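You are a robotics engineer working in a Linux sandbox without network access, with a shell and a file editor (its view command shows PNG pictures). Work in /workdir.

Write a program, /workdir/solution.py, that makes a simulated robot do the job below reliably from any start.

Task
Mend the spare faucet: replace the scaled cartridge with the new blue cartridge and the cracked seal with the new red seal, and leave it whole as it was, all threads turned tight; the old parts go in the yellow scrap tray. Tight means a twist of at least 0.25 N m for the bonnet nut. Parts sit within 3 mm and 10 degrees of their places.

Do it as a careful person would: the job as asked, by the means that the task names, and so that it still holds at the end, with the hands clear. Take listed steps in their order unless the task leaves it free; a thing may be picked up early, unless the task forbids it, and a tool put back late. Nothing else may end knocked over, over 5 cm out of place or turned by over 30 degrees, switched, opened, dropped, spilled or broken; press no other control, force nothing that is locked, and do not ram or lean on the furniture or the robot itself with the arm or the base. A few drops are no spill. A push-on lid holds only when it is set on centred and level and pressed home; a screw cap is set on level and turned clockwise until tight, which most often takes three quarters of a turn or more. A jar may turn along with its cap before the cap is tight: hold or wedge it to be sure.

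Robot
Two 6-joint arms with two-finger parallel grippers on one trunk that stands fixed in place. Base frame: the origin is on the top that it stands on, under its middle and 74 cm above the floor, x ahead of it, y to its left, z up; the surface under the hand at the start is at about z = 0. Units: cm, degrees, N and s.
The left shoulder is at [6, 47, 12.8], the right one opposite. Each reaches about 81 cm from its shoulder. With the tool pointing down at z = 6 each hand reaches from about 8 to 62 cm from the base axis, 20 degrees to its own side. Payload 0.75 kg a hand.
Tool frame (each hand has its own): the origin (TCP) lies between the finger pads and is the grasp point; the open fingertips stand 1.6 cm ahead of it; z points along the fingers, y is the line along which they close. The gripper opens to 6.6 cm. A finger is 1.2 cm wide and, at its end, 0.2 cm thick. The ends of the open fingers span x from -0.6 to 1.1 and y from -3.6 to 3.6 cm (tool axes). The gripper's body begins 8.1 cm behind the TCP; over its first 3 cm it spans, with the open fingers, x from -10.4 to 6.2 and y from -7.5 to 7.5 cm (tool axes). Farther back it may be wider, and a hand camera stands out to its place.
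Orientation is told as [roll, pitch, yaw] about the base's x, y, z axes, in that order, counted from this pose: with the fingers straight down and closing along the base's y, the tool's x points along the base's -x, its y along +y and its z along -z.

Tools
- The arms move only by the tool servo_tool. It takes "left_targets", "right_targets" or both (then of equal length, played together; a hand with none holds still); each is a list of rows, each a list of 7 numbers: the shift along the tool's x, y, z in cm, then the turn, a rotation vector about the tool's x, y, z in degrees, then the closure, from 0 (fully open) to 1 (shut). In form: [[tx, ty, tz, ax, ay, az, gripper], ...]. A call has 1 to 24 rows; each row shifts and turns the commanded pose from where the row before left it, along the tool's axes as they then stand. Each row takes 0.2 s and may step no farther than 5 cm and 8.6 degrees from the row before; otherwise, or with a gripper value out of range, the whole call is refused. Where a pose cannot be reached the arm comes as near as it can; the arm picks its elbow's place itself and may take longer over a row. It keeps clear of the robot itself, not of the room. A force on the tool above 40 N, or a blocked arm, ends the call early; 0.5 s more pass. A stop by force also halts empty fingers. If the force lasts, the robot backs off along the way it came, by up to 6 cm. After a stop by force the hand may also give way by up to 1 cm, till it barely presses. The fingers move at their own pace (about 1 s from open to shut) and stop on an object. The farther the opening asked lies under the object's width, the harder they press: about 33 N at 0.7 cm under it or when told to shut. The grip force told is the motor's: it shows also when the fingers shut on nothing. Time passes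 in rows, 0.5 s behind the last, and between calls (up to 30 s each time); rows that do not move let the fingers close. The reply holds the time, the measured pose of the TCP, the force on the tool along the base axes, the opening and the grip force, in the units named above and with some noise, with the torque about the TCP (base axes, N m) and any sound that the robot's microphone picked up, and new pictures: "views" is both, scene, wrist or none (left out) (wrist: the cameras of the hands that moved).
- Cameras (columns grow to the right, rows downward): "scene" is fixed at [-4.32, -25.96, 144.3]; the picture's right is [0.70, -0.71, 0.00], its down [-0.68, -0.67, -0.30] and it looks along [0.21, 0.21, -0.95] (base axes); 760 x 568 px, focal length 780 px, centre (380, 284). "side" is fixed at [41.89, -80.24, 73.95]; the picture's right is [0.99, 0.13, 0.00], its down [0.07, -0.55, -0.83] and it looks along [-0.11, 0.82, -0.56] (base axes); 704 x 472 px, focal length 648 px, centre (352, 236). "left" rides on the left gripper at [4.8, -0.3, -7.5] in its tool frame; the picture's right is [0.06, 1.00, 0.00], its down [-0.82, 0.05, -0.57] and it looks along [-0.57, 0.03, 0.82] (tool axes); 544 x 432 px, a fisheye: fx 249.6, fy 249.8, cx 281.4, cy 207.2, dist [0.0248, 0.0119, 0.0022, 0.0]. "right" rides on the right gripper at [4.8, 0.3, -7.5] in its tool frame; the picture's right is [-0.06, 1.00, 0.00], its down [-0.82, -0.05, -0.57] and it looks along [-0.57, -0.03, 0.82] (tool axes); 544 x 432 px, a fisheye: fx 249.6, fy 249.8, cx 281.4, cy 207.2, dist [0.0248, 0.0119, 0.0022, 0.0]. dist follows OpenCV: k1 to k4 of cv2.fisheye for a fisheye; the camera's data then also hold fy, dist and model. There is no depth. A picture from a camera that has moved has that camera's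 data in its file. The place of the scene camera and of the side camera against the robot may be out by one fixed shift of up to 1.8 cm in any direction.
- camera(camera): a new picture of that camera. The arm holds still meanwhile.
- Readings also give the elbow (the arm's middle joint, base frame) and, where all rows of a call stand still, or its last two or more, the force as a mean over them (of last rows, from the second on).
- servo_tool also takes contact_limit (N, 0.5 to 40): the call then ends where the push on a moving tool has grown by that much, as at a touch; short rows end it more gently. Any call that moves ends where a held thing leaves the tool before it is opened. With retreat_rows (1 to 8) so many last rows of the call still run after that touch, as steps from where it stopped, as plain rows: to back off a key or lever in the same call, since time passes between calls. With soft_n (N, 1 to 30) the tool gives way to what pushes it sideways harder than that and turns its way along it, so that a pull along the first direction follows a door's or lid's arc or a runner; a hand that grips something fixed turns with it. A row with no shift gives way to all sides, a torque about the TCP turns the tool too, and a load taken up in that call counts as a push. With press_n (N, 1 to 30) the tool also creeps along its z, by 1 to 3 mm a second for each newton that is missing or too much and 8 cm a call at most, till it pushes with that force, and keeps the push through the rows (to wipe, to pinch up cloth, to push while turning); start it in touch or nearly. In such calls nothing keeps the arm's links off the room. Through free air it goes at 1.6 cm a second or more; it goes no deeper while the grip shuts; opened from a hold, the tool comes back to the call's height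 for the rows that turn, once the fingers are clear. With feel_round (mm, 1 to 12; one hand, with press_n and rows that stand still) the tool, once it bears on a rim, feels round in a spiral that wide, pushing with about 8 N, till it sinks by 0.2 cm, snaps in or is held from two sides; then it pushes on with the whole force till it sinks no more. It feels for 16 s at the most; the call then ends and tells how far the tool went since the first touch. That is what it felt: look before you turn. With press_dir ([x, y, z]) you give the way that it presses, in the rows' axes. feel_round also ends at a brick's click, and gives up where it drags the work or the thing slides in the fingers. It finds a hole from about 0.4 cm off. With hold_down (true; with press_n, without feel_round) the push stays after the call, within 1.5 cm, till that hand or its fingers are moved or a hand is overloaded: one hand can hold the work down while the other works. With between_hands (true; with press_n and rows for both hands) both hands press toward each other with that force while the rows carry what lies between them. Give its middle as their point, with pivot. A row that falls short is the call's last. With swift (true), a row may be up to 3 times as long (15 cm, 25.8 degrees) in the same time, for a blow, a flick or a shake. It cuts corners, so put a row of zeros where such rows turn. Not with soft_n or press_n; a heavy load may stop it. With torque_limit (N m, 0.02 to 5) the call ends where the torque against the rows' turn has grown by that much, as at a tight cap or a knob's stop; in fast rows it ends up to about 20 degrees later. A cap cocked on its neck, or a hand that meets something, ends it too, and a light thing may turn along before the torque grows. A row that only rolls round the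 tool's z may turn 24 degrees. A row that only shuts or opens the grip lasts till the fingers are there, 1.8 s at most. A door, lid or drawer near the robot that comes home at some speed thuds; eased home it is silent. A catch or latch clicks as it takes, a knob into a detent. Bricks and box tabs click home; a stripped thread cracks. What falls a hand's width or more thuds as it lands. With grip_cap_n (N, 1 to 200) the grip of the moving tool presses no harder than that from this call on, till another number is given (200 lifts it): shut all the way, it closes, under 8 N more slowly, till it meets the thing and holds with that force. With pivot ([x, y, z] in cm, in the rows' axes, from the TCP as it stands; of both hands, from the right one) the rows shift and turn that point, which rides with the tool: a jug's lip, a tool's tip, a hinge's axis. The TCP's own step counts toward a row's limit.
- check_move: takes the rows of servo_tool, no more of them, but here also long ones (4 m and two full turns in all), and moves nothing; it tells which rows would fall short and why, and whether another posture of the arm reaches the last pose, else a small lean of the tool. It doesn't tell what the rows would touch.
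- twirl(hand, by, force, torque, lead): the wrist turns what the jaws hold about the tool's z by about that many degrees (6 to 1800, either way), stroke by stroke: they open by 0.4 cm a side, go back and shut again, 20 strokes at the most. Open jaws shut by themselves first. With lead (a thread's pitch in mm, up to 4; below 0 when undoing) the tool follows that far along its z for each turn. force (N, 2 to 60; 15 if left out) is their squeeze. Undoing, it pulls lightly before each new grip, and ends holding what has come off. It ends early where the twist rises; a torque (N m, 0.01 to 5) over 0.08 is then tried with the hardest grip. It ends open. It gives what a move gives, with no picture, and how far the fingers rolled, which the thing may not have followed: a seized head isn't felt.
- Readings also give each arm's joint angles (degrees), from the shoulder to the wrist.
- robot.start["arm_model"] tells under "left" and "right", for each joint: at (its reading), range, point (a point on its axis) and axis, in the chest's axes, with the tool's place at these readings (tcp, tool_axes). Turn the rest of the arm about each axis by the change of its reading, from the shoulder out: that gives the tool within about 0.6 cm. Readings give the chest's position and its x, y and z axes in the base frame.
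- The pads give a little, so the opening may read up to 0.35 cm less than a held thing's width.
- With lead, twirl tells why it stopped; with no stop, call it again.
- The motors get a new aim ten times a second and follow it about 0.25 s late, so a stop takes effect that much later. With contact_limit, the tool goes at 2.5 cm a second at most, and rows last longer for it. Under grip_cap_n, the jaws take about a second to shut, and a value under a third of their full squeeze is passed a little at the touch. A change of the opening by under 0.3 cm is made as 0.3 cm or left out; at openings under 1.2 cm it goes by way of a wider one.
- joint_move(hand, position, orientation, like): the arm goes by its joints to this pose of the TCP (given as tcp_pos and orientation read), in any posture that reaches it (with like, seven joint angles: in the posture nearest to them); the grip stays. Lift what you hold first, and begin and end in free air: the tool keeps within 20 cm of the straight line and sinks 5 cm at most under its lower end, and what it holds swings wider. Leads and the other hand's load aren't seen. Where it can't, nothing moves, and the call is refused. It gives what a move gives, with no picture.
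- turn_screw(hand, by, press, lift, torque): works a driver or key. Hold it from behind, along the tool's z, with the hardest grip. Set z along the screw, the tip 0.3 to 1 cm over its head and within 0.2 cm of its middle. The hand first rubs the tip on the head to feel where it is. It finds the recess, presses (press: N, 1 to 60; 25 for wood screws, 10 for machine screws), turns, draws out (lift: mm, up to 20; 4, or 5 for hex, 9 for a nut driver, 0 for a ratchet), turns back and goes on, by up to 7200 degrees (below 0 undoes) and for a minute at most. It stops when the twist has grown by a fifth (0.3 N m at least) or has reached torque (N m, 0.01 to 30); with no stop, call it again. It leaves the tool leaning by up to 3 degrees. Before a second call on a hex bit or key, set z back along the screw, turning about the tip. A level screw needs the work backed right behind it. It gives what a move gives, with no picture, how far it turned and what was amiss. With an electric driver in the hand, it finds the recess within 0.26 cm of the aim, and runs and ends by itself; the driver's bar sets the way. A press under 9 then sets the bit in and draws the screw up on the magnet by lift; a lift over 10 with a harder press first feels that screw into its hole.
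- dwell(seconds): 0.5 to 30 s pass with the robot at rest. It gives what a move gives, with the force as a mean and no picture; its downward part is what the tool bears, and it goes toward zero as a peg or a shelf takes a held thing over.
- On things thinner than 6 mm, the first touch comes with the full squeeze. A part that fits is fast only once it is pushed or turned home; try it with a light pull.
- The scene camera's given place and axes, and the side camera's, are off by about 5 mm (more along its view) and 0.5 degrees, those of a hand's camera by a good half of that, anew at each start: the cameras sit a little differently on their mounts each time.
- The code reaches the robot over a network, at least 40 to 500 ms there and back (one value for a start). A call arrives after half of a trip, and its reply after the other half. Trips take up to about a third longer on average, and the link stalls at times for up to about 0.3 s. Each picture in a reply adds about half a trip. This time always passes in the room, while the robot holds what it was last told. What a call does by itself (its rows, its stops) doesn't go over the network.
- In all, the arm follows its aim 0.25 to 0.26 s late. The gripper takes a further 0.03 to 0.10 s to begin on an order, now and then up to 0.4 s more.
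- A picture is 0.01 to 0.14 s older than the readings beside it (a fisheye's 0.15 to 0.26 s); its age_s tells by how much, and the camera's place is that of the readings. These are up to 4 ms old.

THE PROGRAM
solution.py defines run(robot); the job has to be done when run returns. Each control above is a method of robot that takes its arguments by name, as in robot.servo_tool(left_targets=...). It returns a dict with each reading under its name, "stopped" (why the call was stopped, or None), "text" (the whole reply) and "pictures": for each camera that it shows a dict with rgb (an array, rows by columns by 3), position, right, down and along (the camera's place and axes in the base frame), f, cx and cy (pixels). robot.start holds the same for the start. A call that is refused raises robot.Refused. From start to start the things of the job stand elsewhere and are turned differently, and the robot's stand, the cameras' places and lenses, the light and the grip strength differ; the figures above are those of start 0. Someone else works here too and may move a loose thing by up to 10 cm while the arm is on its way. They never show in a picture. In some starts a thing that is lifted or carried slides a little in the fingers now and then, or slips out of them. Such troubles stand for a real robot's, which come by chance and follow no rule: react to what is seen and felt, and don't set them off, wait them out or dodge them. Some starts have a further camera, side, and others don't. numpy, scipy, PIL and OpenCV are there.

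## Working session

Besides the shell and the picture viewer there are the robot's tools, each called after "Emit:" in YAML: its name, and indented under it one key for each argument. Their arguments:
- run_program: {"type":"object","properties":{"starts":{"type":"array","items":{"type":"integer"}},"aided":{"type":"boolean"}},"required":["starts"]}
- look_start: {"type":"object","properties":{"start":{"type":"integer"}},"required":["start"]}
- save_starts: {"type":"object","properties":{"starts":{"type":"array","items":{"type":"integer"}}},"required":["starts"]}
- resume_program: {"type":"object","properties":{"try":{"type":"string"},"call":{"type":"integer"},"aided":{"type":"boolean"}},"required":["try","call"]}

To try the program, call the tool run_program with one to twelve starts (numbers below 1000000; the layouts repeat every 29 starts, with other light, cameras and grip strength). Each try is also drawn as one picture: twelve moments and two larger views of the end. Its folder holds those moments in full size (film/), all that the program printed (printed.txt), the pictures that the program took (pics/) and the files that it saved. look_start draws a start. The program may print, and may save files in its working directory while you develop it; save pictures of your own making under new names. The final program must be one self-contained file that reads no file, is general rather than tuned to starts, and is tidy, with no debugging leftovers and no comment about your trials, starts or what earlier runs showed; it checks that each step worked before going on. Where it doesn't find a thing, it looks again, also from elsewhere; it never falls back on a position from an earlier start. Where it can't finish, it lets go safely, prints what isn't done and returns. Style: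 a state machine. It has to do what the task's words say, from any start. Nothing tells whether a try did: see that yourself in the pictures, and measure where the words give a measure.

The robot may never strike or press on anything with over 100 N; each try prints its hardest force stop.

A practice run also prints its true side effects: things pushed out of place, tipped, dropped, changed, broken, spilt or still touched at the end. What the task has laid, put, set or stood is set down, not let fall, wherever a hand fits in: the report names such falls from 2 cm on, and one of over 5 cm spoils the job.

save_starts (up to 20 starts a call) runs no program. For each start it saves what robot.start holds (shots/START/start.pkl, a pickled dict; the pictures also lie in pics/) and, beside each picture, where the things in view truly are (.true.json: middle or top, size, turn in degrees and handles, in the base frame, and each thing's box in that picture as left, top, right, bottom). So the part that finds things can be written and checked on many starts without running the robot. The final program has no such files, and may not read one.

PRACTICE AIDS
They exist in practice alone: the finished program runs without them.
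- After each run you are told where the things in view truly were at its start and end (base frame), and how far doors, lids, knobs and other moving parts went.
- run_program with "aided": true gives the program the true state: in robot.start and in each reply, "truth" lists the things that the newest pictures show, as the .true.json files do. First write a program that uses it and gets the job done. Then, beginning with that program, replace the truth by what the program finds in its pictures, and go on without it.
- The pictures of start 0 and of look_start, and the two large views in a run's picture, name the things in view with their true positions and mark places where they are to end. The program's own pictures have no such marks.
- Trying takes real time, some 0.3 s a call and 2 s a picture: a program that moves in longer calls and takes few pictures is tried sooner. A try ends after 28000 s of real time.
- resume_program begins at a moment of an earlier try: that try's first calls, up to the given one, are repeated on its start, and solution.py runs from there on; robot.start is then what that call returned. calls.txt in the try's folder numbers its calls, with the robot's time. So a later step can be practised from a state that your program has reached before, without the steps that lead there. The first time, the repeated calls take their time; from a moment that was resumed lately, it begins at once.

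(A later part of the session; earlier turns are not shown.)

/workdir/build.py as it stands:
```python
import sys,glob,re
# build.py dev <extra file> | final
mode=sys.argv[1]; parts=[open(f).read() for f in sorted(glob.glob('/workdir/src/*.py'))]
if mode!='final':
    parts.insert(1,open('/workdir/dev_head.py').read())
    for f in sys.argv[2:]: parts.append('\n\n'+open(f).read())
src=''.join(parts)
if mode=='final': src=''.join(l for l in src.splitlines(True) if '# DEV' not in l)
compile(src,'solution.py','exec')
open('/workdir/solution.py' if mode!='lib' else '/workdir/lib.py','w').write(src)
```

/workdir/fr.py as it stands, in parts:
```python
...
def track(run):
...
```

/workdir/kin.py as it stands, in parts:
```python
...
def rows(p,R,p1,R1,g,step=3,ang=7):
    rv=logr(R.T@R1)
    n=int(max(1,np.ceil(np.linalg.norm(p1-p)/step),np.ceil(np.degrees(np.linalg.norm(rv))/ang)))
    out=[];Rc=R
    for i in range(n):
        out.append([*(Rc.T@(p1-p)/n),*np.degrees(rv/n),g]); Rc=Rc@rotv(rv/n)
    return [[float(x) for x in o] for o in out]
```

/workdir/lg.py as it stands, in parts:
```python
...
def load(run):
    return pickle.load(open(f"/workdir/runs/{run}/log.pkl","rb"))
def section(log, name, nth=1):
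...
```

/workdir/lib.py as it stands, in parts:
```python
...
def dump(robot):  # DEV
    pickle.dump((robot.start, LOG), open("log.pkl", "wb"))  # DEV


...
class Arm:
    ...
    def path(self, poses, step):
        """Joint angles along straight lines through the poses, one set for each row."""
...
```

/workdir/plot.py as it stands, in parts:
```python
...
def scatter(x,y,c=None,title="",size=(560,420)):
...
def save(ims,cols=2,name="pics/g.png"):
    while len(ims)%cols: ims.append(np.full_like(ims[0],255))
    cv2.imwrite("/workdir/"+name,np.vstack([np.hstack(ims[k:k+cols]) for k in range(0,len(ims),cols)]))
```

```bash
cd /workdir; cat fr.py | head -60; python3 build.py lib; python3 - <<'E'
from lg import *
for run in ("010_start2","010_start28","010_start8"):
    st,log=load(run)
    sec=section(log,"scrap_seal")
    print(run)
    n=0
    for e in sec:
        if e[0]=="call":
            r=e[4]; rows=np.array(e[2])
            print(r["t"], len(rows), rows[:,:3].sum(0), "cl %.2f"%rows[-1,6], e[3], "q",np.array(r["left_joint angles"])[[0,1,3,4,5,6]], "tcp", r["left_tcp_pos"], "w", r["left_width"], r["left_wrist_force"], r["stopped"])
            n+=1
            if n>15: break
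        elif e[0]=="note": print("  ",e[1])
E
```

```text
from lg import *
from lib import *
def track(run):
    st, log = load(run)
    kin={s:Kinematics(st,s) for s in ("left","right")}
    def getq(r,s): return kin[s].inverse(read_pose(r,s), np.radians(r[s+"_joint angles"])[Kinematics.JOINTS])[0]
    q={s:getq(st,s) for s in kin}; cmd={s:read_pose(st,s) for s in kin}; c=dict(q)
    out=[]; state=""
    for e in log:
        if e[0]=="note" and e[1].startswith("state"): state=e[1][6:]
        if e[0]!="call": continue
        _,s,rows,opt,r,pose=e
        cs=[c[s]]
        for row in rows:
            cmd[s]=cmd[s]@Pose(np.array(row[:3]),rot(np.radians(row[3:6])))
            cs.append(kin[s].inverse(cmd[s],cs[-1])[0])
        qn=getq(r,s); odd=bool(r["stopped"]) or "press_n" in opt or "out of reach" in r["text"]
        out.append(dict(s=s,t=r["t"],state=state,q0=q[s],q1=qn,c=np.array(cs),odd=odd,opt=opt,r=r,pose=Pose(*pose),n=len(rows)))
        q[s]=qn; c[s]=cs[-1]
        if odd: cmd[s]=read_pose(r,s); c[s]=qn
    return out
if __name__=="__main__":
    T=track(sys.argv[1])
    for m in T:
        if m["state"] in sys.argv[2:]:
            print("%6.1f"%m["t"],m["s"][0],"%2d"%m["n"],"dc",np.degrees(m["c"][-1]-m["c"][0]),"dq",np.degrees(m["q1"]-m["q0"]),"c-q",np.degrees(m["c"][-1]-m["q1"]),"z %.2f"%m["pose"].p[2],"ODD"*m["odd"],*m["opt"])
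010_start2
   state scrap_seal
153.9 7 [  3.65 -13.37 -18.48] cl 0.10 {} q [ 11.6 -30.3 112.3   4.4  99.4  12.4] tcp [24.56, 41.65, 25.99] w 6.6 [0.3, -0.4, 0.4] None
157.7 16 [-27.05 -35.27  14.33] cl 0.33 {'views': 'wrist'} q [60.1 20.6 71.6  3.2 60.7  0.4] tcp [32.69, -1.33, 19.89] w 4.41 [-5.8, 11.6, -3.1] None
159.2 4 [-0.84  1.29  5.41] cl 0.33 {'views': 'wrist'} q [59.4 28.6 67.5  2.6 56.4  0.7] tcp [35.21, -3.82, 15.4] w 4.41 [-7.3, 11.8, -1.6] None
160.5 3 [-0.22  0.14  2.76] cl 0.33 {} q [59.3 32.3 65.9  2.5 54.   0.6] tcp [36.05, -5.04, 13.13] w 4.41 [-5.5, 9.2, 0.0] None
161.3 1 [-0.07  0.   -1.  ] cl 0.33 {} q [59.2 32.3 65.9  2.8 54.3  0.6] tcp [36.02, -4.97, 13.06] w 4.41 [5.3, -9.8, -0.2] None
162.1 1 [-0.14  0.1  -0.54] cl 0.33 {} q [59.2 32.  66.2  2.7 54.2  0.8] tcp [36.01, -4.87, 13.22] w 4.41 [10.3, -16.5, 0.3] None
162.9 1 [-0.43 -0.18 -0.64] cl 0.33 {} q [59.2 31.8 66.   2.5 55.1  1.1] tcp [35.98, -4.65, 13.39] w 4.41 [-0.1, -1.7, -6.9] None
163.7 1 [-0.31 -0.09 -0.1 ] cl 0.33 {} q [59.2 31.7 65.5  3.  55.2  0.1] tcp [35.91, -4.87, 13.71] w 4.41 [2.2, -3.1, -2.8] None
167.3 1 [0. 0. 0.] cl 1.00 {'grip_cap_n': 10} q [59.1 31.4 65.2  3.  54.7  0.1] tcp [36.1, -5.02, 14.28] w 0.66 [4.1, -6.3, -0.6] None
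   seized cracked seal
168.5 1 [0. 0. 0.] cl 0.33 {} q [59.1 31.4 65.3  3.  54.6  0.1] tcp [36.11, -5.03, 14.32] w 4.47 [9.2, -14.4, 1.2] None
169.5 1 [1.16 0.07 0.45] cl 0.33 {} q [59.1 30.7 68.1  3.2 53.6 -0.5] tcp [35.68, -4.39, 13.28] w 4.47 [10.2, -16.4, 0.9] None
170.2 1 [-0.53 -0.21 -0.34] cl 0.33 {} q [59.1 30.6 67.6  2.9 53.9  0.2] tcp [35.79, -4.46, 13.6] w 4.47 [-1.3, 1.7, -6.9] None
172.7 1 [0. 0. 0.] cl 1.00 {'grip_cap_n': 10} q [59.2 30.6 67.5  2.7 53.5  0.2] tcp [35.84, -4.58, 13.85] w 2.43 [4.2, -5.3, -0.2] None
   seized cracked seal
175.0 6 [-0.71 -0.08 -1.36] cl 1.00 {} q [59.2 29.3 67.3  2.7 53.8  0.1] tcp [35.82, -4.53, 15.23] w 0.87 [-1.4, 0.9, 1.7] stopped in row 6 (left hand): the held thing left the tool; the commanded pose is now the measured one
010_start28
   state scrap_seal
145.3 13 [-17.69 -16.93  -6.31] cl 0.33 {'views': 'wrist'} q [63.3  7.2 88.8 -0.1 55.6 -5.2] tcp [28.05, 3.21, 21.14] w 4.4 [-4.5, 8.8, -2.9] None
146.7 4 [-0.31  0.33  5.89] cl 0.33 {'views': 'wrist'} q [62.8 14.4 88.1  0.6 49.2 -5.6] tcp [29.66, 0.69, 16.34] w 4.4 [-4.4, 7.7, -1.7] None
148.2 4 [-0.32  0.06  2.92] cl 0.33 {} q [62.8 18.8 87.1  1.  45.  -5.4] tcp [30.44, -1.0, 13.62] w 4.4 [-4.8, 9.4, -1.2] None
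149.0 1 [ 0.12  0.07 -0.85] cl 0.33 {} q [62.8 18.8 87.1  0.5 45.3 -5.8] tcp [30.5, -0.88, 13.57] w 4.4 [5.6, -9.8, -1.5] None
149.8 1 [ 0.4  -0.03 -0.1 ] cl 0.33 {} q [62.8 18.4 88.3  0.7 44.9 -5.3] tcp [30.27, -0.5, 13.19] w 4.4 [6.3, -13.1, -0.2] None
150.6 1 [-0.42  0.14 -0.35] cl 0.33 {} q [62.7 18.3 87.9  0.5 45.7 -5.6] tcp [30.32, -0.44, 13.4] w 4.4 [-0.3, -0.9, -4.9] None
151.5 1 [ 0.26 -0.02 -0.04] cl 0.33 {} q [62.7 18.1 88.2  0.5 45.1 -5.7] tcp [30.32, -0.5, 13.55] w 4.4 [6.6, -12.2, -0.8] None
152.2 1 [-0.43  0.12 -0.42] cl 0.33 {} q [62.5 17.9 88.1  1.  45.6 -6.2] tcp [30.34, -0.33, 13.69] w 4.4 [0.6, -2.3, -5.8] None
155.6 1 [0. 0. 0.] cl 1.00 {'grip_cap_n': 10} q [62.6 17.5 87.7  1.1 45.6 -6. ] tcp [30.3, -0.58, 14.29] w 0.7 [3.2, -6.6, 0.1] None
   seized cracked seal
156.9 1 [0. 0. 0.] cl 0.33 {} q [62.6 17.5 87.7  0.8 45.9 -5.9] tcp [30.32, -0.47, 14.29] w 4.4 [1.7, -2.0, -3.5] None
157.8 1 [ 1.07 -0.26  0.8 ] cl 0.33 {} q [62.7 17.5 89.7  0.5 44.4 -5.1] tcp [30.11, 0.01, 13.15] w 4.4 [6.6, -10.2, 0.0] None
158.6 1 [-0.3  -0.09 -0.2 ] cl 0.33 {} q [62.8 17.5 89.7  0.6 44.6 -5.4] tcp [30.04, 0.01, 13.14] w 4.4 [0.2, 0.8, -5.2] None
159.4 1 [-0.3   0.26 -0.2 ] cl 0.33 {} q [62.6 17.5 89.1  0.9 45.  -5.2] tcp [30.21, -0.07, 13.5] w 4.4 [-0.3, 0.7, -4.2] None
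160.1 1 [ 0.38 -0.19  0.3 ] cl 0.33 {} q [62.6 17.4 89.2  0.9 44.6 -5.2] tcp [30.25, -0.16, 13.52] w 4.4 [5.3, -8.7, 0.6] None
162.3 1 [0. 0. 0.] cl 1.00 {'grip_cap_n': 10} q [62.7 17.4 89.5  0.8 44.4 -5.2] tcp [30.14, -0.15, 13.43] w 2.77 [1.9, -5.3, -0.3] None
   seized cracked seal
164.2 7 [-1.    0.06 -1.89] cl 1.00 {} q [62.7 15.6 89.5  0.6 44.4 -5.1] tcp [30.1, -0.11, 15.12] w 2.77 [4.8, -7.5, -2.7] None
010_start8
   state scrap_seal
145.9 13 [-15.98 -19.19  -5.65] cl 0.33 {'views': 'wrist'} q [64.6  7.1 90.6 -2.7 50.7  5.3] tcp [28.04, 2.31, 20.84] w 4.46 [-4.0, 6.6, -1.3] None
147.3 4 [ 0.16 -0.03  5.71] cl 0.33 {'views': 'wrist'} q [64.3 14.1 90.5 -2.2 43.6  5.2] tcp [29.3, -0.23, 15.95] w 4.46 [-3.5, 8.1, -0.7] None
148.6 3 [ 0.15 -0.31  2.76] cl 0.33 {} q [64.4 17.6 89.8 -2.3 40.9  5.2] tcp [29.74, -1.36, 13.59] w 4.46 [-4.8, 10.0, -1.1] None
149.3 1 [-0.27 -0.02 -0.89] cl 0.33 {} q [64.4 17.7 89.8 -2.3 40.6  5. ] tcp [29.79, -1.44, 13.62] w 4.46 [3.3, -7.8, -1.6] None
150.1 1 [-0.07 -0.02 -0.36] cl 0.33 {} q [64.4 17.4 89.8 -2.3 40.5  5. ] tcp [29.78, -1.48, 13.96] w 4.46 [3.3, -12.0, -0.9] None
150.9 1 [-0.33 -0.03 -0.3 ] cl 0.33 {} q [64.4 17.2 89.8 -2.3 41.3  5. ] tcp [29.65, -1.27, 13.98] w 4.46 [0.8, -0.8, -6.0] None
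153.2 1 [0. 0. 0.] cl 1.00 {'grip_cap_n': 10} q [64.5 17.  89.6 -2.2 41.3  5.1] tcp [29.64, -1.37, 14.24] w 2.2 [2.6, -5.8, 0.7] None
   seized cracked seal
154.2 1 [0. 0. 0.] cl 0.33 {} q [64.5 17.  89.6 -2.2 41.2  5.1] tcp [29.63, -1.38, 14.27] w 4.4 [2.4, -4.8, -2.4] None
155.1 1 [0.85 0.19 0.19] cl 0.33 {} q [64.5 16.8 90.7 -2.4 40.5  5.2] tcp [29.58, -1.13, 13.89] w 4.4 [6.7, -12.8, -0.5] None
155.9 1 [-0.32  0.14 -0.31] cl 0.33 {} q [64.5 16.6 90.8 -2.4 41.   5.5] tcp [29.48, -0.98, 13.93] w 4.4 [2.1, -3.5, -4.9] None
157.8 1 [0. 0. 0.] cl 1.00 {'grip_cap_n': 10} q [64.4 16.5 90.7 -2.1 41.1  5.3] tcp [29.52, -0.92, 14.01] w 2.88 [2.8, -6.6, -0.1] None
   seized cracked seal
158.8 1 [0. 0. 0.] cl 0.33 {} q [64.4 16.5 90.7 -2.1 41.1  5.6] tcp [29.54, -0.92, 14.04] w 4.37 [2.8, -6.6, -2.0] None
159.7 1 [ 0.18 -0.23  1.21] cl 0.33 {} q [64.6 16.6 90.7 -3.1 40.7  5.1] tcp [29.63, -1.06, 14.0] w 4.37 [-5.2, 9.5, -0.3] None
160.5 1 [-0.15  0.12  0.15] cl 0.33 {} q [64.5 17.1 90.2 -2.4 40.6  5.2] tcp [29.62, -1.32, 13.95] w 4.37 [-5.4, 9.9, -1.0] None
162.7 1 [0. 0. 0.] cl 1.00 {'grip_cap_n': 10} q [64.4 17.2 89.9 -2.3 40.1  5.2] tcp [29.84, -1.52, 14.14] w 2.08 [-1.9, 4.9, -0.3] None
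   seized cracked seal
163.7 1 [0. 0. 0.] cl 0.33 {} q [64.4 17.2 89.9 -2.3 40.3  5.5] tcp [29.83, -1.48, 14.12] w 4.4 [-2.8, 6.2, -2.0] None
```

```bash
cd /workdir; cat plot.py | head -40; python3 - <<'E'
from fr import *
import glob, pickle
allT={}
for d in sorted(glob.glob("runs/010_start*")):
    run=d.split("/")[1]; allT[run]=track(run)
pickle.dump({k:[{a:(tuple(b) if a=="pose" else b) for a,b in m.items()} for m in v] for k,v in allT.items()},open("/tmp/tr010.pkl","wb"))
E
```

```text
import numpy as np, cv2
def scatter(x,y,c=None,title="",size=(560,420)):
    x,y=np.asarray(x,float),np.asarray(y,float); W,H=size
    im=np.full((H,W,3),255,np.uint8)
    x0,x1,y0,y1=x.min(),x.max()+1e-6,y.min(),y.max()+1e-6
    c=np.zeros(len(x)) if c is None else np.asarray(c,float)
    col=cv2.applyColorMap(np.uint8(255*(c-c.min())/(np.ptp(c)+1e-9))[:,None],cv2.COLORMAP_JET)[:,0]
    for a,b,k in zip(x,y,col): cv2.circle(im,(int(45+(a-x0)/(x1-x0)*(W-60)),int(H-25-(b-y0)/(y1-y0)*(H-50))),2,tuple(int(v) for v in k),-1)
    for t in np.linspace(0,1,6):
        cv2.putText(im,"%.1f"%(x0+t*(x1-x0)),(int(30+t*(W-70)),H-6),0,0.38,(0,0,0)); cv2.putText(im,"%.1f"%(y0+t*(y1-y0)),(0,int(H-22-t*(H-50))),0,0.38,(0,0,0))
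    cv2.putText(im,title+" c %.1f..%.1f"%(c.min(),c.max()),(50,14),0,0.45,(0,0,0)); return im
def save(ims,cols=2,name="pics/g.png"):
    while len(ims)%cols: ims.append(np.full_like(ims[0],255))
    cv2.imwrite("/workdir/"+name,np.vstack([np.hstack(ims[k:k+cols]) for k in range(0,len(ims),cols)]))
```

```bash
cd /workdir; cat > /tmp/a1.py <<'E'
import pickle, numpy as np, sys
sys.path.insert(0,"/workdir")
from plot import *
np.set_printoptions(precision=2, suppress=True, linewidth=220)
T=pickle.load(open("/tmp/tr010.pkl","rb"))
X=[];D=[];DT=[];S=[]
for k,(run,tr) in enumerate(T.items()):
    last={}
    for m in tr:
        s=m["s"]; p=last.get(s); last[s]=m
        if p is None or m["odd"] or p["odd"]: continue
        if np.abs(m["c"][-1]-m["c"][0]).max()>1e-4: continue
        if m["r"][s+"_width"]<p["r"][s+"_width"]-0.2 and m["state"] in("undo_nut","tighten_nut"): continue
        X.append(np.degrees(m["c"][0]-m["q0"])); D.append(np.degrees(m["q1"]-m["q0"])); DT.append(m["t"]-p["t"]); S.append(k)
X,D,DT=np.array(X),np.array(D),np.array(DT)
ok=(np.abs(X)<2.5).all(1)&(DT<6)
print(ok.sum())
save([scatter(X[ok,j],np.clip(D[ok,j],-1,1),DT[ok],"j%d drift vs c-q"%j,(500,330)) for j in range(6)],3)
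E
python3 /tmp/a1.py
```

```text
347
```

View /workdir/pics/g.png

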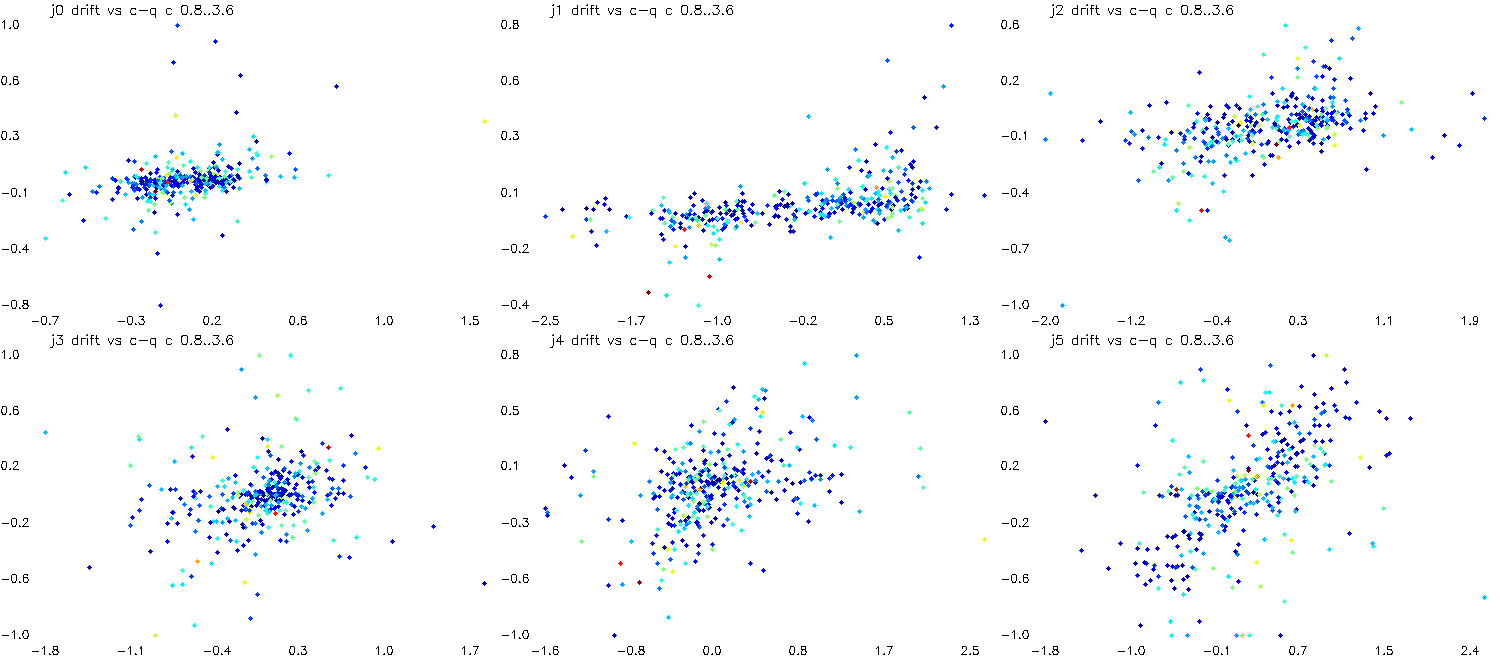

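```bash
cd /workdir; for s in 2 4; do echo "=== start $s"; awk '/^###### nut_on/{on=1} /^###### dome_on/{on=0} on' runs/010_start$s/dbg.txt | grep -E "^==|TROUBLE|######|TEXT|faucet 0|gauge|centre|SLAB" | tail -n +8 | head -62 | cut -c1-170; done
```

```text
=== start 2
  faucet 0.48 [ 0.05 -0.06] 0.0 shift [0.02 0.03 0.08] T [0. 0.] 0
  centre 13.349999999999998 [ 0.14  0.17 13.53]
  faucet 0.52 [ 0.04 -0.1 ] 0.1 shift [-0.01  0.04 -0.01] T [0. 0.] 0
  centre 13.349999999999998 [-0.17  0.   13.36]
  faucet 0.54 [ 0.03 -0.11] 0.1 shift [-0.01  0.04  0.03] T [0. 0.] 0
  centre 11.85 [ 0.15  0.14 12.17]
  faucet 0.55 [ 0.03 -0.14] 0.1 shift [0.01 0.05 0.05] T [0. 0.] 0
  centre 11.85 [-0.11 -0.05 11.84]
  faucet 0.56 [ 0.02 -0.12] 0.3 shift [0.   0.06 0.  ] T [0. 0.] 0
  centre 11.85 [ 0.09 -0.05 11.86]
  faucet 0.51 [ 0.03 -0.11] 0.1 shift [-0.01  0.05  0.03] T [0. 0.] 0
== nodded bonnet nut t 374.1 #270 r [ 0.   -0.02 13.48] h56 l19 w 4.32 F [-2.3, -2.3, 2.9] 0.0
== sunk bonnet nut t 376.4 #272 r [ 0.01 -0.1  13.26] h55 l20 w 4.32 F [2.5, 2.7, -6.2] 0.04
  faucet 0.49 [ 0.03 -0.11] 0.3 shift [ 0.01  0.06 -0.02] T [0. 0.] 0
###### tighten_nut 1 t 379.6 #275
  faucet 0.54 [ 0.05 -0.06] -0.0 shift [-0.01  0.03  0.06] T [0. 0.] 0
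  faucet 0.53 [-0.05 -0.01] 0.1 shift [-0.01  0.05  0.03] T [0. 0.] 0
  gauge bonnet nut 0.69 [-0.    0.03 10.93] tilt 0.4 T [ 0.   0.1 10.9] 173/0
== regripped t 387.6 #280 r [ 0.04  0.06 12.6 ] h-137 l0 w 4.38 F [-5.3, -7.0, -0.1] 0.02
  faucet 0.46 [-0.05  0.  ] 0.2 shift [-0.01  0.06 -0.  ] T [0.  0.1] 0
  gauge bonnet nut 0.64 [-0.01  0.01 10.81] tilt 0.5 T [ 0.   0.1 10.8] -160/0
== regripped t 404.0 #287 r [-0.12 -0.03 12.49] h-138 l0 w 4.38 F [-2.8, -5.1, -7.5] -0.02
  faucet 0.47 [ 0.06 -0.16] -1.0 shift [-0.02  0.05  0.01] T [ 0.2  -0.23] -1
  gauge bonnet nut 0.62 [-0.02  0.01 10.68] tilt 0.6 T [ 0.2 -0.2 10.7] -129/0
== regripped t 420.1 #294 r [ 0.04 -0.14 12.64] h-138 l0 w 4.38 F [-0.6, -1.1, -0.7] 0.05
  faucet 0.43 [ 0.06 -0.19] -1.1 shift [-0.01  0.06  0.  ] T [ 0.2  -0.23] -1
  gauge bonnet nut 0.64 [-0.02  0.01 10.53] tilt 0.5 T [ 0.2 -0.2 10.5] -100/0
== regripped t 434.8 #299 r [ 0.09 -0.1  12.71] h-139 l0 w 4.38 F [4.3, 7.3, 0.1] -0.03
  faucet 0.46 [ 0.07 -0.2 ] -1.2 shift [-0.02  0.05  0.01] T [ 0.2  -0.23] -1
  gauge bonnet nut 0.64 [-0.02  0.   10.4 ] tilt 0.5 T [ 0.2 -0.2 10.4] -69/0
== regripped t 450.8 #306 r [-0.02 -0.22 12.74] h-139 l0 w 4.41 F [3.4, 4.0, -0.2] 0.02
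   TEXT #310 ['stopped in row 16 (right hand): the force on the tool passed its limit at 40 N (the readings are from after the stop); the commanded pose is now the measur
TROUBLE tighten_nut the hand does not roll freely round the nut
###### tighten_nut 2 t 469.8 #313
  faucet 0.10 [ 0.07 -0.2 ] -1.2 shift [0.1  0.15 0.02] T [ 1.69 -4.96] -22
  SLAB search [ 1.77 -4.67  0.  ] -23.409042662224238 0.505771
TROUBLE tighten_nut the faucet is not seen where it was
###### tighten_nut 3 t 471.2 #314
  faucet 0.51 [ 1.72 -4.8 ] -22.6 shift [ 0.03 -0.04 -0.03] T [ 1.69 -4.96] -22
  faucet 0.46 [ 1.6  -4.93] -22.4 shift [0.01 0.04 0.03] T [ 1.69 -4.96] -22
  gauge bonnet nut 0.73 [ 0.01 -0.   10.31] tilt 0.3 T [ 1.7 -5.  10.3] 34/0
== regripped t 480.1 #320 r [ 1.54 -4.95 12.5 ] h-143 l0 w 4.29 F [-5.7, -6.3, 0.6] -0.05
   TEXT #321 ['stopped in row 3 (right hand): the torque grew by the amount asked; the commanded pose is now the measured one']
== stop t 481.2 #321 r [ 1.54 -4.93 12.49] h-150 l0 w 4.29 F [-2.6, -1.7, -2.0] -0.52
  faucet 0.51 [ 1.72 -4.84] -22.0 shift [ 0.07 -0.05  0.03] T [ 1.69 -4.96] -22
  gauge bonnet nut 0.59 [ 0.06 -0.02 10.29] tilt 0.5 T [ 1.7 -5.  10.3] 29/0
== regripped t 487.2 #325 r [ 1.79 -4.9  12.49] h52 l0 w 4.35 F [-2.4, -3.9, -0.1] 0.1
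   TEXT #326 ['stopped in row 4 (right hand): the torque grew by the amount asked; the commanded pose is now the measured one']
== tight t 488.5 #326 r [ 1.79 -4.9  12.48] h51 l0 w 4.35 F [-2.8, -3.4, -0.4] -0.07
=== start 4
  faucet 0.49 [0.03 0.  ] 0.0 shift [-0.05 -0.01 -0.03] T [0. 0.] 0
  centre 11.85 [ 0.11 -0.   11.76]
  faucet 0.47 [0.03 0.02] -0.0 shift [-0.06 -0.02 -0.01] T [0. 0.] 0
  centre 11.85 [-0.04 -0.04 11.7 ]
== nodded bonnet nut t 400.5 #236 l [ 0.   -0.1  13.36] h-55 l19 w 4.3 F [-6.6, 9.8, 2.5] -0.05
== sunk bonnet nut t 402.6 #238 l [-0.02 -0.07 13.35] h-55 l21 w 4.3 F [3.6, -5.2, 1.0] 0.0
  faucet 0.47 [ 0.03 -0.02] 0.1 shift [-0.05 -0.02 -0.  ] T [0. 0.] 0
###### tighten_nut 1 t 407.0 #241
  faucet 0.53 [ 0.01 -0.04] -0.0 shift [-0.04 -0.03 -0.03] T [0. 0.] 0
  faucet 0.44 [-0.07  0.15] 0.2 shift [-0.05 -0.07  0.05] T [0. 0.] 0
  gauge bonnet nut 0.66 [-0.03 -0.03 10.93] tilt 0.4 T [ 0.   0.  10.9] 5/0
== regripped t 416.7 #247 l [-0.13  0.06 12.86] h-250 l0 w 4.42 F [0.2, -0.6, -1.2] -0.01
  faucet 0.45 [-0.08  0.18] 0.2 shift [-0.06 -0.1   0.05] T [0. 0.] 0
  gauge bonnet nut 0.61 [-0.01 -0.02 10.89] tilt 0.6 T [ 0.   0.  10.9] 34/0
== regripped t 434.3 #254 l [-0.21  0.27 12.47] h-250 l0 w 4.42 F [-1.1, 0.6, 0.6] 0.01
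  faucet 0.46 [-0.08  0.22] 0.4 shift [-0.04 -0.12  0.04] T [0. 0.] 0
  gauge bonnet nut 0.59 [-0.03 -0.04 10.9 ] tilt 0.4 T [ 0.   0.  10.9] 62/0
== regripped t 450.2 #260 l [-0.14  0.22 12.31] h-251 l0 w 4.42 F [7.7, -11.6, 4.9] 0.02
  faucet 0.33 [-0.08  0.19] 0.2 shift [-0.07 -0.09  0.02] T [0. 0.] 0
  gauge bonnet nut 0.61 [-0.01 -0.01 10.79] tilt 0.5 T [ 0.   0.  10.8] 93/0
== regripped t 469.1 #268 l [-0.12  0.15 12.87] h-250 l0 w 4.42 F [-7.5, 11.2, -0.1] -0.01
  faucet 0.41 [-0.07  0.21] 0.2 shift [-0.05 -0.11 -0.  ] T [0. 0.] 0
  gauge bonnet nut 0.69 [-0.01 -0.03 10.65] tilt 0.4 T [ 0.   0.  10.6] 124/0
== regripped t 486.9 #275 l [-0.14  0.15 12.57] h-251 l0 w 4.42 F [-3.0, 3.5, -0.1] 0.01
  faucet 0.38 [-0.07  0.21] 0.2 shift [-0.07 -0.11  0.03] T [0. 0.] 0
  gauge bonnet nut 0.61 [-0.01 -0.02 10.5 ] tilt 0.3 T [ 0.   0.  10.5] 157/0
== regripped t 501.9 #280 l [-0.09  0.05 12.49] h-251 l0 w 4.4 F [1.2, -4.6, 2.1] -0.03
  faucet 0.38 [-0.08  0.22] 0.3 shift [-0.08 -0.11  0.04] T [0. 0.] 0
  gauge bonnet nut 0.65 [-0.01 -0.03 10.36] tilt 0.5 T [ 0.   0.  10.4] -171/0
== regripped t 518.4 #286 l [-0.2   0.34 12.5 ] h-250 l0 w 4.4 F [-4.1, 9.0, -3.0] -0.03
   TEXT #288 ['stopped in row 9 (left hand): the held thing left the tool; the commanded pose is now the measured one']
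== stop t 527.5 #288 l [ 1.49  0.33 12.96] h-218 l1 w 0.0 F [3.8, -6.0, 3.5] -0.01
  faucet 0.12 [0.04 0.23] -0.3 shift [-0.09  0.06 -0.01] T [-0.61 -0.27] 5
  gauge bonnet nut 0.06 [ 0.01  0.   10.34] tilt 0.1 T [-0.5 -2.2 11.2] -46/20
   TEXT #291 ['stopped in row 2 (left hand): the force on the tool passed its limit at 54 N (the readings are from after the stop); the commanded pose is now the measured
TROUBLE tighten_nut the left hand was held up
###### tighten_nut 2 t 537.9 #294
  faucet 0.15 [0.04 0.23] -0.3 shift [-0.29  0.25 -0.05] T [-0.81  1.93] 5
  SLAB search [-0.54  1.64  0.  ] 5.561027729156493 0.5257707
TROUBLE tighten_nut the faucet is not seen where it was
###### tighten_nut 3 t 539.4 #295
  faucet 0.48 [-0.82  1.79] 5.3 shift [-0.09 -0.03 -0.02] T [-0.81  1.93] 5
  faucet 0.43 [-0.91  1.98] 5.3 shift [-0.04 -0.06  0.02] T [-0.81  1.93] 5
  gauge bonnet nut 0.69 [-0.   -0.02 10.29] tilt 0.5 T [-0.8  1.9 10.3] -48/0
== regripped t 548.0 #300 l [-0.94  2.04 12.48] h-250 l0 w 4.4 F [1.3, -2.5, 3.7] 0.03
   TEXT #301 ['stopped in row 3 (left hand): the torque grew by the amount asked; the commanded pose is now the measured one']
== stop t 549.2 #301 l [-0.91  2.   12.44] h-260 l0 w 4.3 F [4.4, -5.3, 3.1] -0.28
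  faucet 0.44 [-0.89  1.87] 5.5 shift [-0.06 -0.05  0.12] T [-0.81  1.93] 5
  gauge bonnet nut 0.58 [-0.01 -0.02 10.3 ] tilt 0.5 T [-0.8  1.9 10.3] -48/0
== regripped t 556.6 #306 l [-0.91  1.75 12.78] h-54 l0 w 4.38 F [2.0, -3.9, 2.4] 0.09
   TEXT #307 ['stopped in row 4 (left hand): the torque grew by the amount asked; the commanded pose is now the measured one']
== tight t 558.0 #307 l [-0.95  1.77 12.76] h-55 l0 w 4.38 F [3.8, -5.8, 5.4] -0.05
```

```bash
cd /workdir; cat > calls.py <<'E'
from lg import *
def show(run,t0,t1):
    st,log=load(run)
    for e in log:
        if e[0]=="call" and t0<=e[4]["t"]<=t1:
            r=e[4]; rows=np.array(e[2]); s=e[1]
            print("%.1f"%r["t"], s[0], len(rows), rows[:,:3].sum(0), "%.0f"%rows[:,5].sum(), "cl %.2f"%rows[-1,6], {k:v for k,v in e[3].items() if k not in("views","press_dir")}, "q",np.array(r[s+"_joint angles"])[[0,1,3,4,5,6]], e[5][0], "w", r[s+"_width"], r[s+"_wrist_force"], r[s+"_ft_torque"][2], (r["stopped"] or "")[:70])
if __name__=="__main__": show(sys.argv[1],float(sys.argv[2]),float(sys.argv[3]))
E
python3 calls.py 010_start2 445 470; echo; python3 calls.py 010_start4 515 538; for s in 9 8 15; do echo "=== start $s"; awk '/^###### tighten/{on=1} /^###### dome_on/{on=0} on' runs/010_start$s/dbg.txt | grep -E "^==|TROUBLE|######|TEXT|gauge|SLAB" | tail -n 14 | cut -c1-150; done
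```

```text
447.3 r 16 [0. 0. 0.] -329 cl 0.10 {} q [  56.8   31.3   64.1   -2.    82.8 -164.3] [ 0.14 -0.09 12.68] w 5.97 [9.7, 14.0, 2.3] -0.02 
448.2 r 1 [-0.5  -0.18  0.44] -0 cl 0.10 {} q [  56.9   31.3   64.8   -2.    83.  -164.5] [-0.05 -0.3  12.39] w 5.97 [8.7, 13.3, 1.2] 0.0 
449.1 r 1 [ 0.32 -0.07 -0.42] 0 cl 0.10 {} q [  56.9   31.3   64.2   -2.    83.4 -164.5] [-0.06 -0.21 12.72] w 5.97 [-2.6, -3.8, -4.5] 0.01 
450.8 r 1 [0. 0. 0.] 0 cl 1.00 {'grip_cap_n': 200} q [  56.9   31.2   64.1   -2.1   83.4 -164.4] [-0.02 -0.22 12.74] w 4.41 [3.4, 4.0, -0.2] 0.02 
456.2 r 24 [0. 0. 0.] 240 cl 1.00 {'torque_limit': 0.3} q [56.8 31.3 64.2 -2.2 83.2 72.8] [ 0.16 -0.24 12.69] w 4.41 [1.3, 0.2, 0.0] 0.42 
459.1 r 9 [0. 0. 0.] 90 cl 1.00 {'torque_limit': 0.3} q [ 55.5  31.3  63.3  -2.8  81.9 164.6] [ 1.71 -0.33 13.2 ] w 1.14 [19.2, 18.6, -1.0] 0.04 
461.6 r 1 [0. 0. 0.] 0 cl 0.10 {} q [ 55.9  31.3  63.1  -2.6  81.6 164.9] [ 1.43  0.07 13.31] w 5.94 [1.9, 2.2, -0.5] 0.02 
465.2 r 16 [0. 0. 0.] -330 cl 0.10 {} q [  55.3   30.7   64.3   -2.7   83.9 -150.7] [ 1.19 -1.31 13.14] w 6.39 [5.6, 1.9, -2.1] 0.08 stopped in row 16 (right hand): the force on the tool passed its limit
466.2 r 1 [0. 0. 0.] 0 cl 0.10 {} q [  55.1   30.7   64.3   -2.8   83.9 -150.2] [ 1.38 -1.45 13.13] w 5.97 [7.9, 4.6, -0.3] -0.04 
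468.2 r 7 [0. 0. 0.] 150 cl 0.10 {} q [55.6 30.7 63.8 -2.8 83.1 -3.2] [ 1.3  -0.82 13.41] w 5.97 [8.3, 3.9, -7.0] 0.54 
469.8 r 5 [-0.29  1.48 -5.15] 2 cl 0.10 {} q [58.8 19.4 73.9 -2.1 71.9  4.5] [-1.56  0.44 18.14] w 5.91 [7.5, 13.3, 2.7] 0.04 

515.5 l 16 [0. 0. 0.] -329 cl 0.10 {} q [ 55.9  32.6  62.8  -1.9  85.8 164.5] [ 0.03  0.12 12.43] w 5.9 [1.4, -3.1, -0.2] -0.04 
516.6 l 1 [-0.13  0.41 -0.22] 0 cl 0.10 {} q [ 56.   32.6  62.8  -1.9  86.5 164.6] [-0.18  0.24 12.43] w 5.9 [-2.6, 4.5, -3.5] -0.05 
518.4 l 1 [0. 0. 0.] 0 cl 1.00 {'grip_cap_n': 200} q [ 56.   32.6  62.6  -1.9  86.9 164.7] [-0.2   0.34 12.5 ] w 4.4 [-4.1, 9.0, -3.0] -0.03 
523.9 l 24 [0. 0. 0.] 240 cl 1.00 {'torque_limit': 0.3} q [ 55.9  32.8  62.4  -1.7  86.6 -72.8] [-0.12  0.15 12.45] w 4.3 [-0.8, -0.9, 0.1] 0.36 
527.5 l 9 [0. 0. 0.] 90 cl 1.00 {'torque_limit': 0.3} q [  54.5   32.8   61.4   -2.1   85.5 -164.1] [ 1.49  0.33 12.96] w 0.0 [3.8, -6.0, 3.5] -0.01 stopped in row 9 (left hand): the held thing left the tool; the comman
529.7 l 1 [0. 0. 0.] 0 cl 0.10 {} q [  54.5   32.8   61.4   -2.1   85.7 -164.1] [ 1.46  0.37 12.97] w 5.9 [-6.2, 9.2, -3.4] -0.02 
532.1 l 9 [0. 0. 0.] -164 cl 0.10 {} q [52.  30.8 60.4 -2.8 87.6 -4.1] [ 3.21  2.12 15.29] w 5.83 [-5.0, 17.7, 21.3] -0.68 
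533.5 l 2 [ 0.59 -3.88  3.53] -0 cl 0.10 {} q [51.8 30.6 60.8 -2.7 87.6 -4.2] [ 3.24  2.26 15.3 ] w 5.9 [-1.7, 4.6, 3.3] -0.45 stopped in row 2 (left hand): the force on the tool passed its limit a
535.1 l 1 [0. 0. 0.] 0 cl 0.10 {} q [51.2 30.6 60.9 -2.7 87.6 -4.4] [ 3.66  2.67 15.23] w 5.88 [3.3, -1.3, 1.0] -0.04 
536.0 l 1 [0. 0. 0.] -4 cl 0.10 {} q [52.1 30.6 60.8 -2.6 87.2  2.3] [ 3.12  1.96 15.31] w 5.9 [-4.7, 7.6, -3.2] 0.02 
537.9 l 6 [ 0.2  -3.64 -3.67] 6 cl 0.10 {} q [56.1 20.7 72.1 -1.7 74.1 -0.1] [-0.16 -0.1  18.25] w 5.9 [8.2, -11.0, 2.3] -0.01 
=== start 9
  SLAB search [1.31 0.96 0.  ] -1.9598766420964893 0.44566354
TROUBLE tighten_nut the faucet is not seen where it was
###### tighten_nut 2 t 567.9 #300
  SLAB search [0.52 0.77 0.  ] 4.239715719471064 0.44405597
TROUBLE tighten_nut the faucet is not seen where it was
###### tighten_nut 3 t 569.5 #301
  gauge bonnet nut 0.59 [-0.02 -0.02 10.3 ] tilt 0.3 T [ 0.3  0.8 10.3] 55/0
== regripped t 579.8 #306 l [ 0.27  0.8  12.54] h-257 l0 w 4.41 F [0.3, -0.3, 2.7] -0.01
   TEXT #307 ['stopped in row 3 (left hand): the torque grew by the amount asked; the commanded pose is now the measured one']
== stop t 581.0 #307 l [ 0.27  0.78 12.54] h-260 l0 w 4.33 F [6.2, -8.1, 5.0] -0.21
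  gauge bonnet nut 0.56 [ 0.   -0.   10.29] tilt 0.2 T [ 0.3  0.8 10.3] 65/0
== regripped t 587.6 #310 l [ 0.15  0.9  12.42] h-61 l0 w 4.33 F [-6.8, 11.7, -2.3] 0.02
   TEXT #311 ['stopped in row 7 (left hand): the torque grew by the amount asked; the commanded pose is now the measured one']
== tight t 591.2 #311 l [ 0.16  0.91 12.42] h-67 l0 w 4.33 F [-1.7, 3.6, 0.7] -0.04
=== start 8
  gauge bonnet nut 0.63 [ 0.02 -0.04 10.82] tilt 0.2 T [ 0.3  0.6 10.8] -115/0
== regripped t 448.6 #307 l [ 0.31  0.66 12.77] h-264 l0 w 4.28 F [3.3, -4.4, 0.9] -0.06
  gauge bonnet nut 0.66 [ 0.02 -0.04 10.71] tilt 0.2 T [ 0.3  0.6 10.7] -84/0
== regripped t 464.4 #314 l [ 0.31  0.71 12.54] h-264 l0 w 4.28 F [0.9, -1.1, 6.1] -0.03
  gauge bonnet nut 0.62 [ 0.01 -0.04 10.54] tilt 0.2 T [ 0.3  0.6 10.5] -54/0
== regripped t 480.2 #321 l [ 0.32  0.53 12.81] h-264 l0 w 4.28 F [-3.0, 5.5, -0.6] -0.08
  gauge bonnet nut 0.61 [ 0.02 -0.05 10.42] tilt 0.1 T [ 0.3  0.6 10.4] -23/0
== regripped t 495.5 #327 l [ 0.34  0.77 12.76] h-264 l0 w 4.28 F [0.7, -0.4, 2.5] -0.01
   TEXT #329 ['stopped in row 7 (left hand): the torque grew by the amount asked; the commanded pose is now the measured one']
== stop t 502.9 #329 l [ 0.13  0.67 12.62] h-200 l0 w 4.31 F [-0.2, 1.7, -0.8] -0.54
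  gauge bonnet nut 0.63 [ 0.03  0.02 10.31] tilt 0.4 T [ 0.3  0.6 10.3] 40/0
== regripped t 508.6 #333 l [ 0.31  0.69 12.67] h-70 l0 w 4.37 F [3.4, -7.4, 5.3] -0.08
   TEXT #334 ['stopped in row 9 (left hand): the torque grew by the amount asked; the commanded pose is now the measured one']
== tight t 512.1 #334 l [ 0.31  0.71 12.67] h-80 l0 w 4.28 F [3.3, -4.5, 2.8] -0.05
=== start 15
  gauge bonnet nut 0.64 [ 0.02 -0.03 10.87] tilt 0.2 T [ 0.2  0.4 10.8] -170/0
== regripped t 363.0 #230 l [ 0.22  0.26 12.61] h-247 l0 w 4.4 F [6.8, -9.0, 0.9] -0.02
  gauge bonnet nut 0.66 [ 0.03 -0.03 10.67] tilt 0.1 T [ 0.2  0.4 10.6] -138/0
== regripped t 378.3 #236 l [ 0.23  0.18 12.78] h-246 l0 w 4.4 F [-2.8, 4.4, -2.7] 0.02
  gauge bonnet nut 0.68 [ 0.03 -0.03 10.54] tilt 0.1 T [ 0.2  0.4 10.5] -106/0
== regripped t 394.5 #243 l [ 0.11  0.49 12.32] h-247 l0 w 4.4 F [3.3, -3.8, -0.3] -0.04
  gauge bonnet nut 0.64 [ 0.02 -0.02 10.39] tilt 0.1 T [ 0.2  0.6 10.4] -69/0
== regripped t 410.6 #250 l [ 0.2   0.45 12.8 ] h-247 l0 w 4.28 F [-1.0, 1.1, 0.9] 0.02
   TEXT #251 ['stopped in row 24 (left hand): the torque grew by the amount asked; the commanded pose is now the measured one']
== stop t 416.5 #251 l [ 0.19  0.41 12.72] h-123 l0 w 4.28 F [-1.9, 2.0, 0.3] -0.22
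  gauge bonnet nut 0.72 [-0.02 -0.   10.31] tilt 0.2 T [ 0.1  0.7 10.3] 56/0
== regripped t 421.0 #254 l [ 0.04  0.54 12.72] h-51 l0 w 4.4 F [-2.8, 3.2, 0.0] 0.05
   TEXT #255 ['stopped in row 11 (left hand): the torque grew by the amount asked; the commanded pose is now the measured one']
== tight t 425.4 #255 l [ 0.04  0.53 12.71] h-63 l0 w 4.3 F [-1.5, 1.7, -0.2] -0.09
```

```bash
cd /workdir; for s in 0 16; do echo "=== start $s"; awk '/^###### fit_cart/{on=1} /^###### fit_seal/{on=0} on' runs/010_start$s/dbg.txt | grep -E "^==|TROUBLE|######|TEXT|held|gauge|centre|SLAB|lug|sink" | head -62 | cut -c1-170; done
```

```text
=== start 0
###### fit_cartridge 1 t 237.9 #128
== find new cartridge t 0.0 #129 r [ -4.08 -58.31  32.26] h0 l2 w 6.59 F [0.3, 0.6, -0.3] 0.0
  lug -0.10 0.45 yaw 49 T [ -9.4  -34.49   0.  ] -132/0
== seized new cartridge t 260.4 #139 r [ -8.9  -34.27   6.96] h47 l29 w 0.8 F [-0.9, -1.2, 0.1] 0.02
  held new cartridge 0.42 [ -9.31 -34.71   2.65] tilt 0.6 slid [ 0.08 -0.01  0.06] T [ -9.3  -34.59   2.8 ] -133/1
  held new cartridge 0.66 [ -1.29 -26.61   7.92] tilt 0.5 slid [-0.02 -0.01  0.01] T [ -1.45 -26.36   8.1 ] -72/1
  sink [-0.06 -0.05  0.19]
  sink [-0.02 -0.03 -0.16]
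  sink [-0.03 -0.01 -0.22]
== down new cartridge t 273.7 #147 r [ -1.66 -26.18   7.85] h-251 l30 w 0.77 F [-2.4, -1.5, 10.1] -0.04
  lug 0.31 -0.17 yaw -72 T [ -1.55 -26.66   0.9 ] -71/0
== seized new cartridge t 289.5 #156 r [ -1.69 -26.61   8.11] h19 l36 w 0.8 F [-2.4, -4.8, 0.7] 0.08
  held new cartridge 0.66 [ -1.27 -26.76   3.95] tilt 0.5 slid [ 0.06 -0.09 -0.06] T [ -1.45 -26.76   4.  ] -71/1
  held new cartridge 0.66 [-1.94 -3.89 12.42] tilt 0.6 slid [ 0.06 -0.   -0.11] T [-1.85 -4.   12.5 ] 0/1
  held new cartridge 0.59 [-0.06 -0.25 11.58] tilt 0.3 slid [-0.01  0.02 -0.02] T [-0.05 -0.3  11.6 ] 0/1
  centre 11.75 [-0.03 -0.21 11.58]
  held new cartridge 0.66 [-0.09 -0.14 11.79] tilt 0.3 slid [-0.01  0.01 -0.01] T [-0.05 -0.1  11.7 ] 0/1
  centre 11.75 [-0.05 -0.07 11.78]
  held new cartridge 0.66 [-0.08 -0.16 11.81] tilt 0.3 slid [-0.   -0.   -0.01] T [ 0.05 -0.1  11.7 ] 0/1
  centre 11.75 [-0.05 -0.08 11.8 ]
  held new cartridge 0.61 [ 0.09 -0.26 11.69] tilt 0.4 slid [0.   0.02 0.01] T [ 0.15 -0.1  11.6 ] 1/1
== nodded new cartridge t 309.0 #169 r [-0.02 -0.04 16.85] h-269 l34 w 0.8 F [-8.9, -11.2, -3.9] -0.15
  sink [-0.01 -0.02  0.22]
  sink [ 0.01 -0.01 -0.54]
== sunk new cartridge t 312.8 #172 r [-0.04 -0.21 15.72] h-269 l36 w 0.8 F [0.4, 1.4, 2.9] 0.0
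  held new cartridge 0.57 [-0.01 -0.02  8.51] tilt 0.5 slid [ 0.02  0.   -0.03] T [0.05 0.   8.5 ] 0/0
  gauge new cartridge 0.60 [0.02 0.02 8.49] tilt 0.1 T [0.05 0.1  8.5 ] 1/0
=== start 16
###### fit_cartridge 1 t 245.5 #149
== find new cartridge t 3.2 #150 r [ -5.31 -43.08  26.05] h0 l0 w 6.6 F [4.3, 1.8, 4.9] -0.05
  lug 0.46 -0.28 yaw 72 T [-13.65 -17.44   0.  ] 72/0
== seized new cartridge t 262.2 #159 r [-13.76 -17.5    7.17] h-198 l20 w 0.79 F [1.3, 1.2, 4.8] 0.15
  held new cartridge 0.53 [-13.81 -17.4    2.95] tilt 0.3 slid [-0.07 -0.02 -0.12] T [-13.65 -17.34   3.1 ] 72/1
  held new cartridge 0.63 [-2.14 -3.48 12.66] tilt 0.9 slid [ 0.05  0.   -0.11] T [-2.05 -3.4  12.7 ] 1/1
  held new cartridge 0.61 [ 0.1   0.25 11.89] tilt 0.3 slid [ 0.01  0.   -0.01] T [ 0.05  0.3  11.9 ] 0/0
  centre 11.75 [ 0.09  0.3  11.9 ]
  held new cartridge 0.62 [ 0.14 -0.09 11.64] tilt 0.4 slid [-0.01 -0.    0.  ] T [ 0.15 -0.1  11.7 ] 0/0
  centre 11.75 [ 0.13 -0.03 11.65]
  held new cartridge 0.64 [ 0.06 -0.04 11.87] tilt 0.6 slid [ 0.   -0.   -0.02] T [ 0.05 -0.   11.9 ] 1/1
  centre 11.75 [ 0.07  0.03 11.86]
== nodded new cartridge t 277.4 #170 r [ 0.12  0.17 18.43] h-269 l20 w 0.79 F [-5.9, -9.7, -2.2] -0.06
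  sink [-0.06 -0.08 -0.78]
== sunk new cartridge t 280.1 #172 r [ 0.04 -0.02 18.32] h-269 l21 w 0.79 F [1.9, 3.9, -0.6] 0.02
  held new cartridge 0.62 [ 0.11  0.06 11.07] tilt 0.7 slid [0.03 0.02 0.  ] T [ 0.05  0.1  11.1 ] 1/1
== pressed {'force': 8} t 282.5 #174 r [ 0.01 -0.08 18.27] h89 l22 w 0.79 F [2.0, 1.7, 8.5] 0.06
  held new cartridge 0.63 [ 0.08  0.1  11.04] tilt 1.4 slid [ 0.01  0.02 -0.  ] T [ 0.05  0.1  11.  ] 0/1
   TEXT #176 ['the right tool went since the first touch: [-0.01, 0.11, -2.56]', 'stopped in row 7 (right hand): it sank and bears again, or is held from two sides; the c
== pressed {'force': 12, 'feel_round': 4} t 286.3 #176 r [-0.    0.03 15.72] h-269 l23 w 0.79 F [-4.4, -6.8, -2.1] -0.05
  held new cartridge 0.57 [0.1 0.1 8.5] tilt 0.6 slid [ 0.21  0.02 -0.13] T [0.05 0.1  8.5 ] 0/1
  gauge new cartridge 0.70 [0.03 0.01 8.47] tilt 0.2 T [0.05 0.1  8.5 ] 0/0
```

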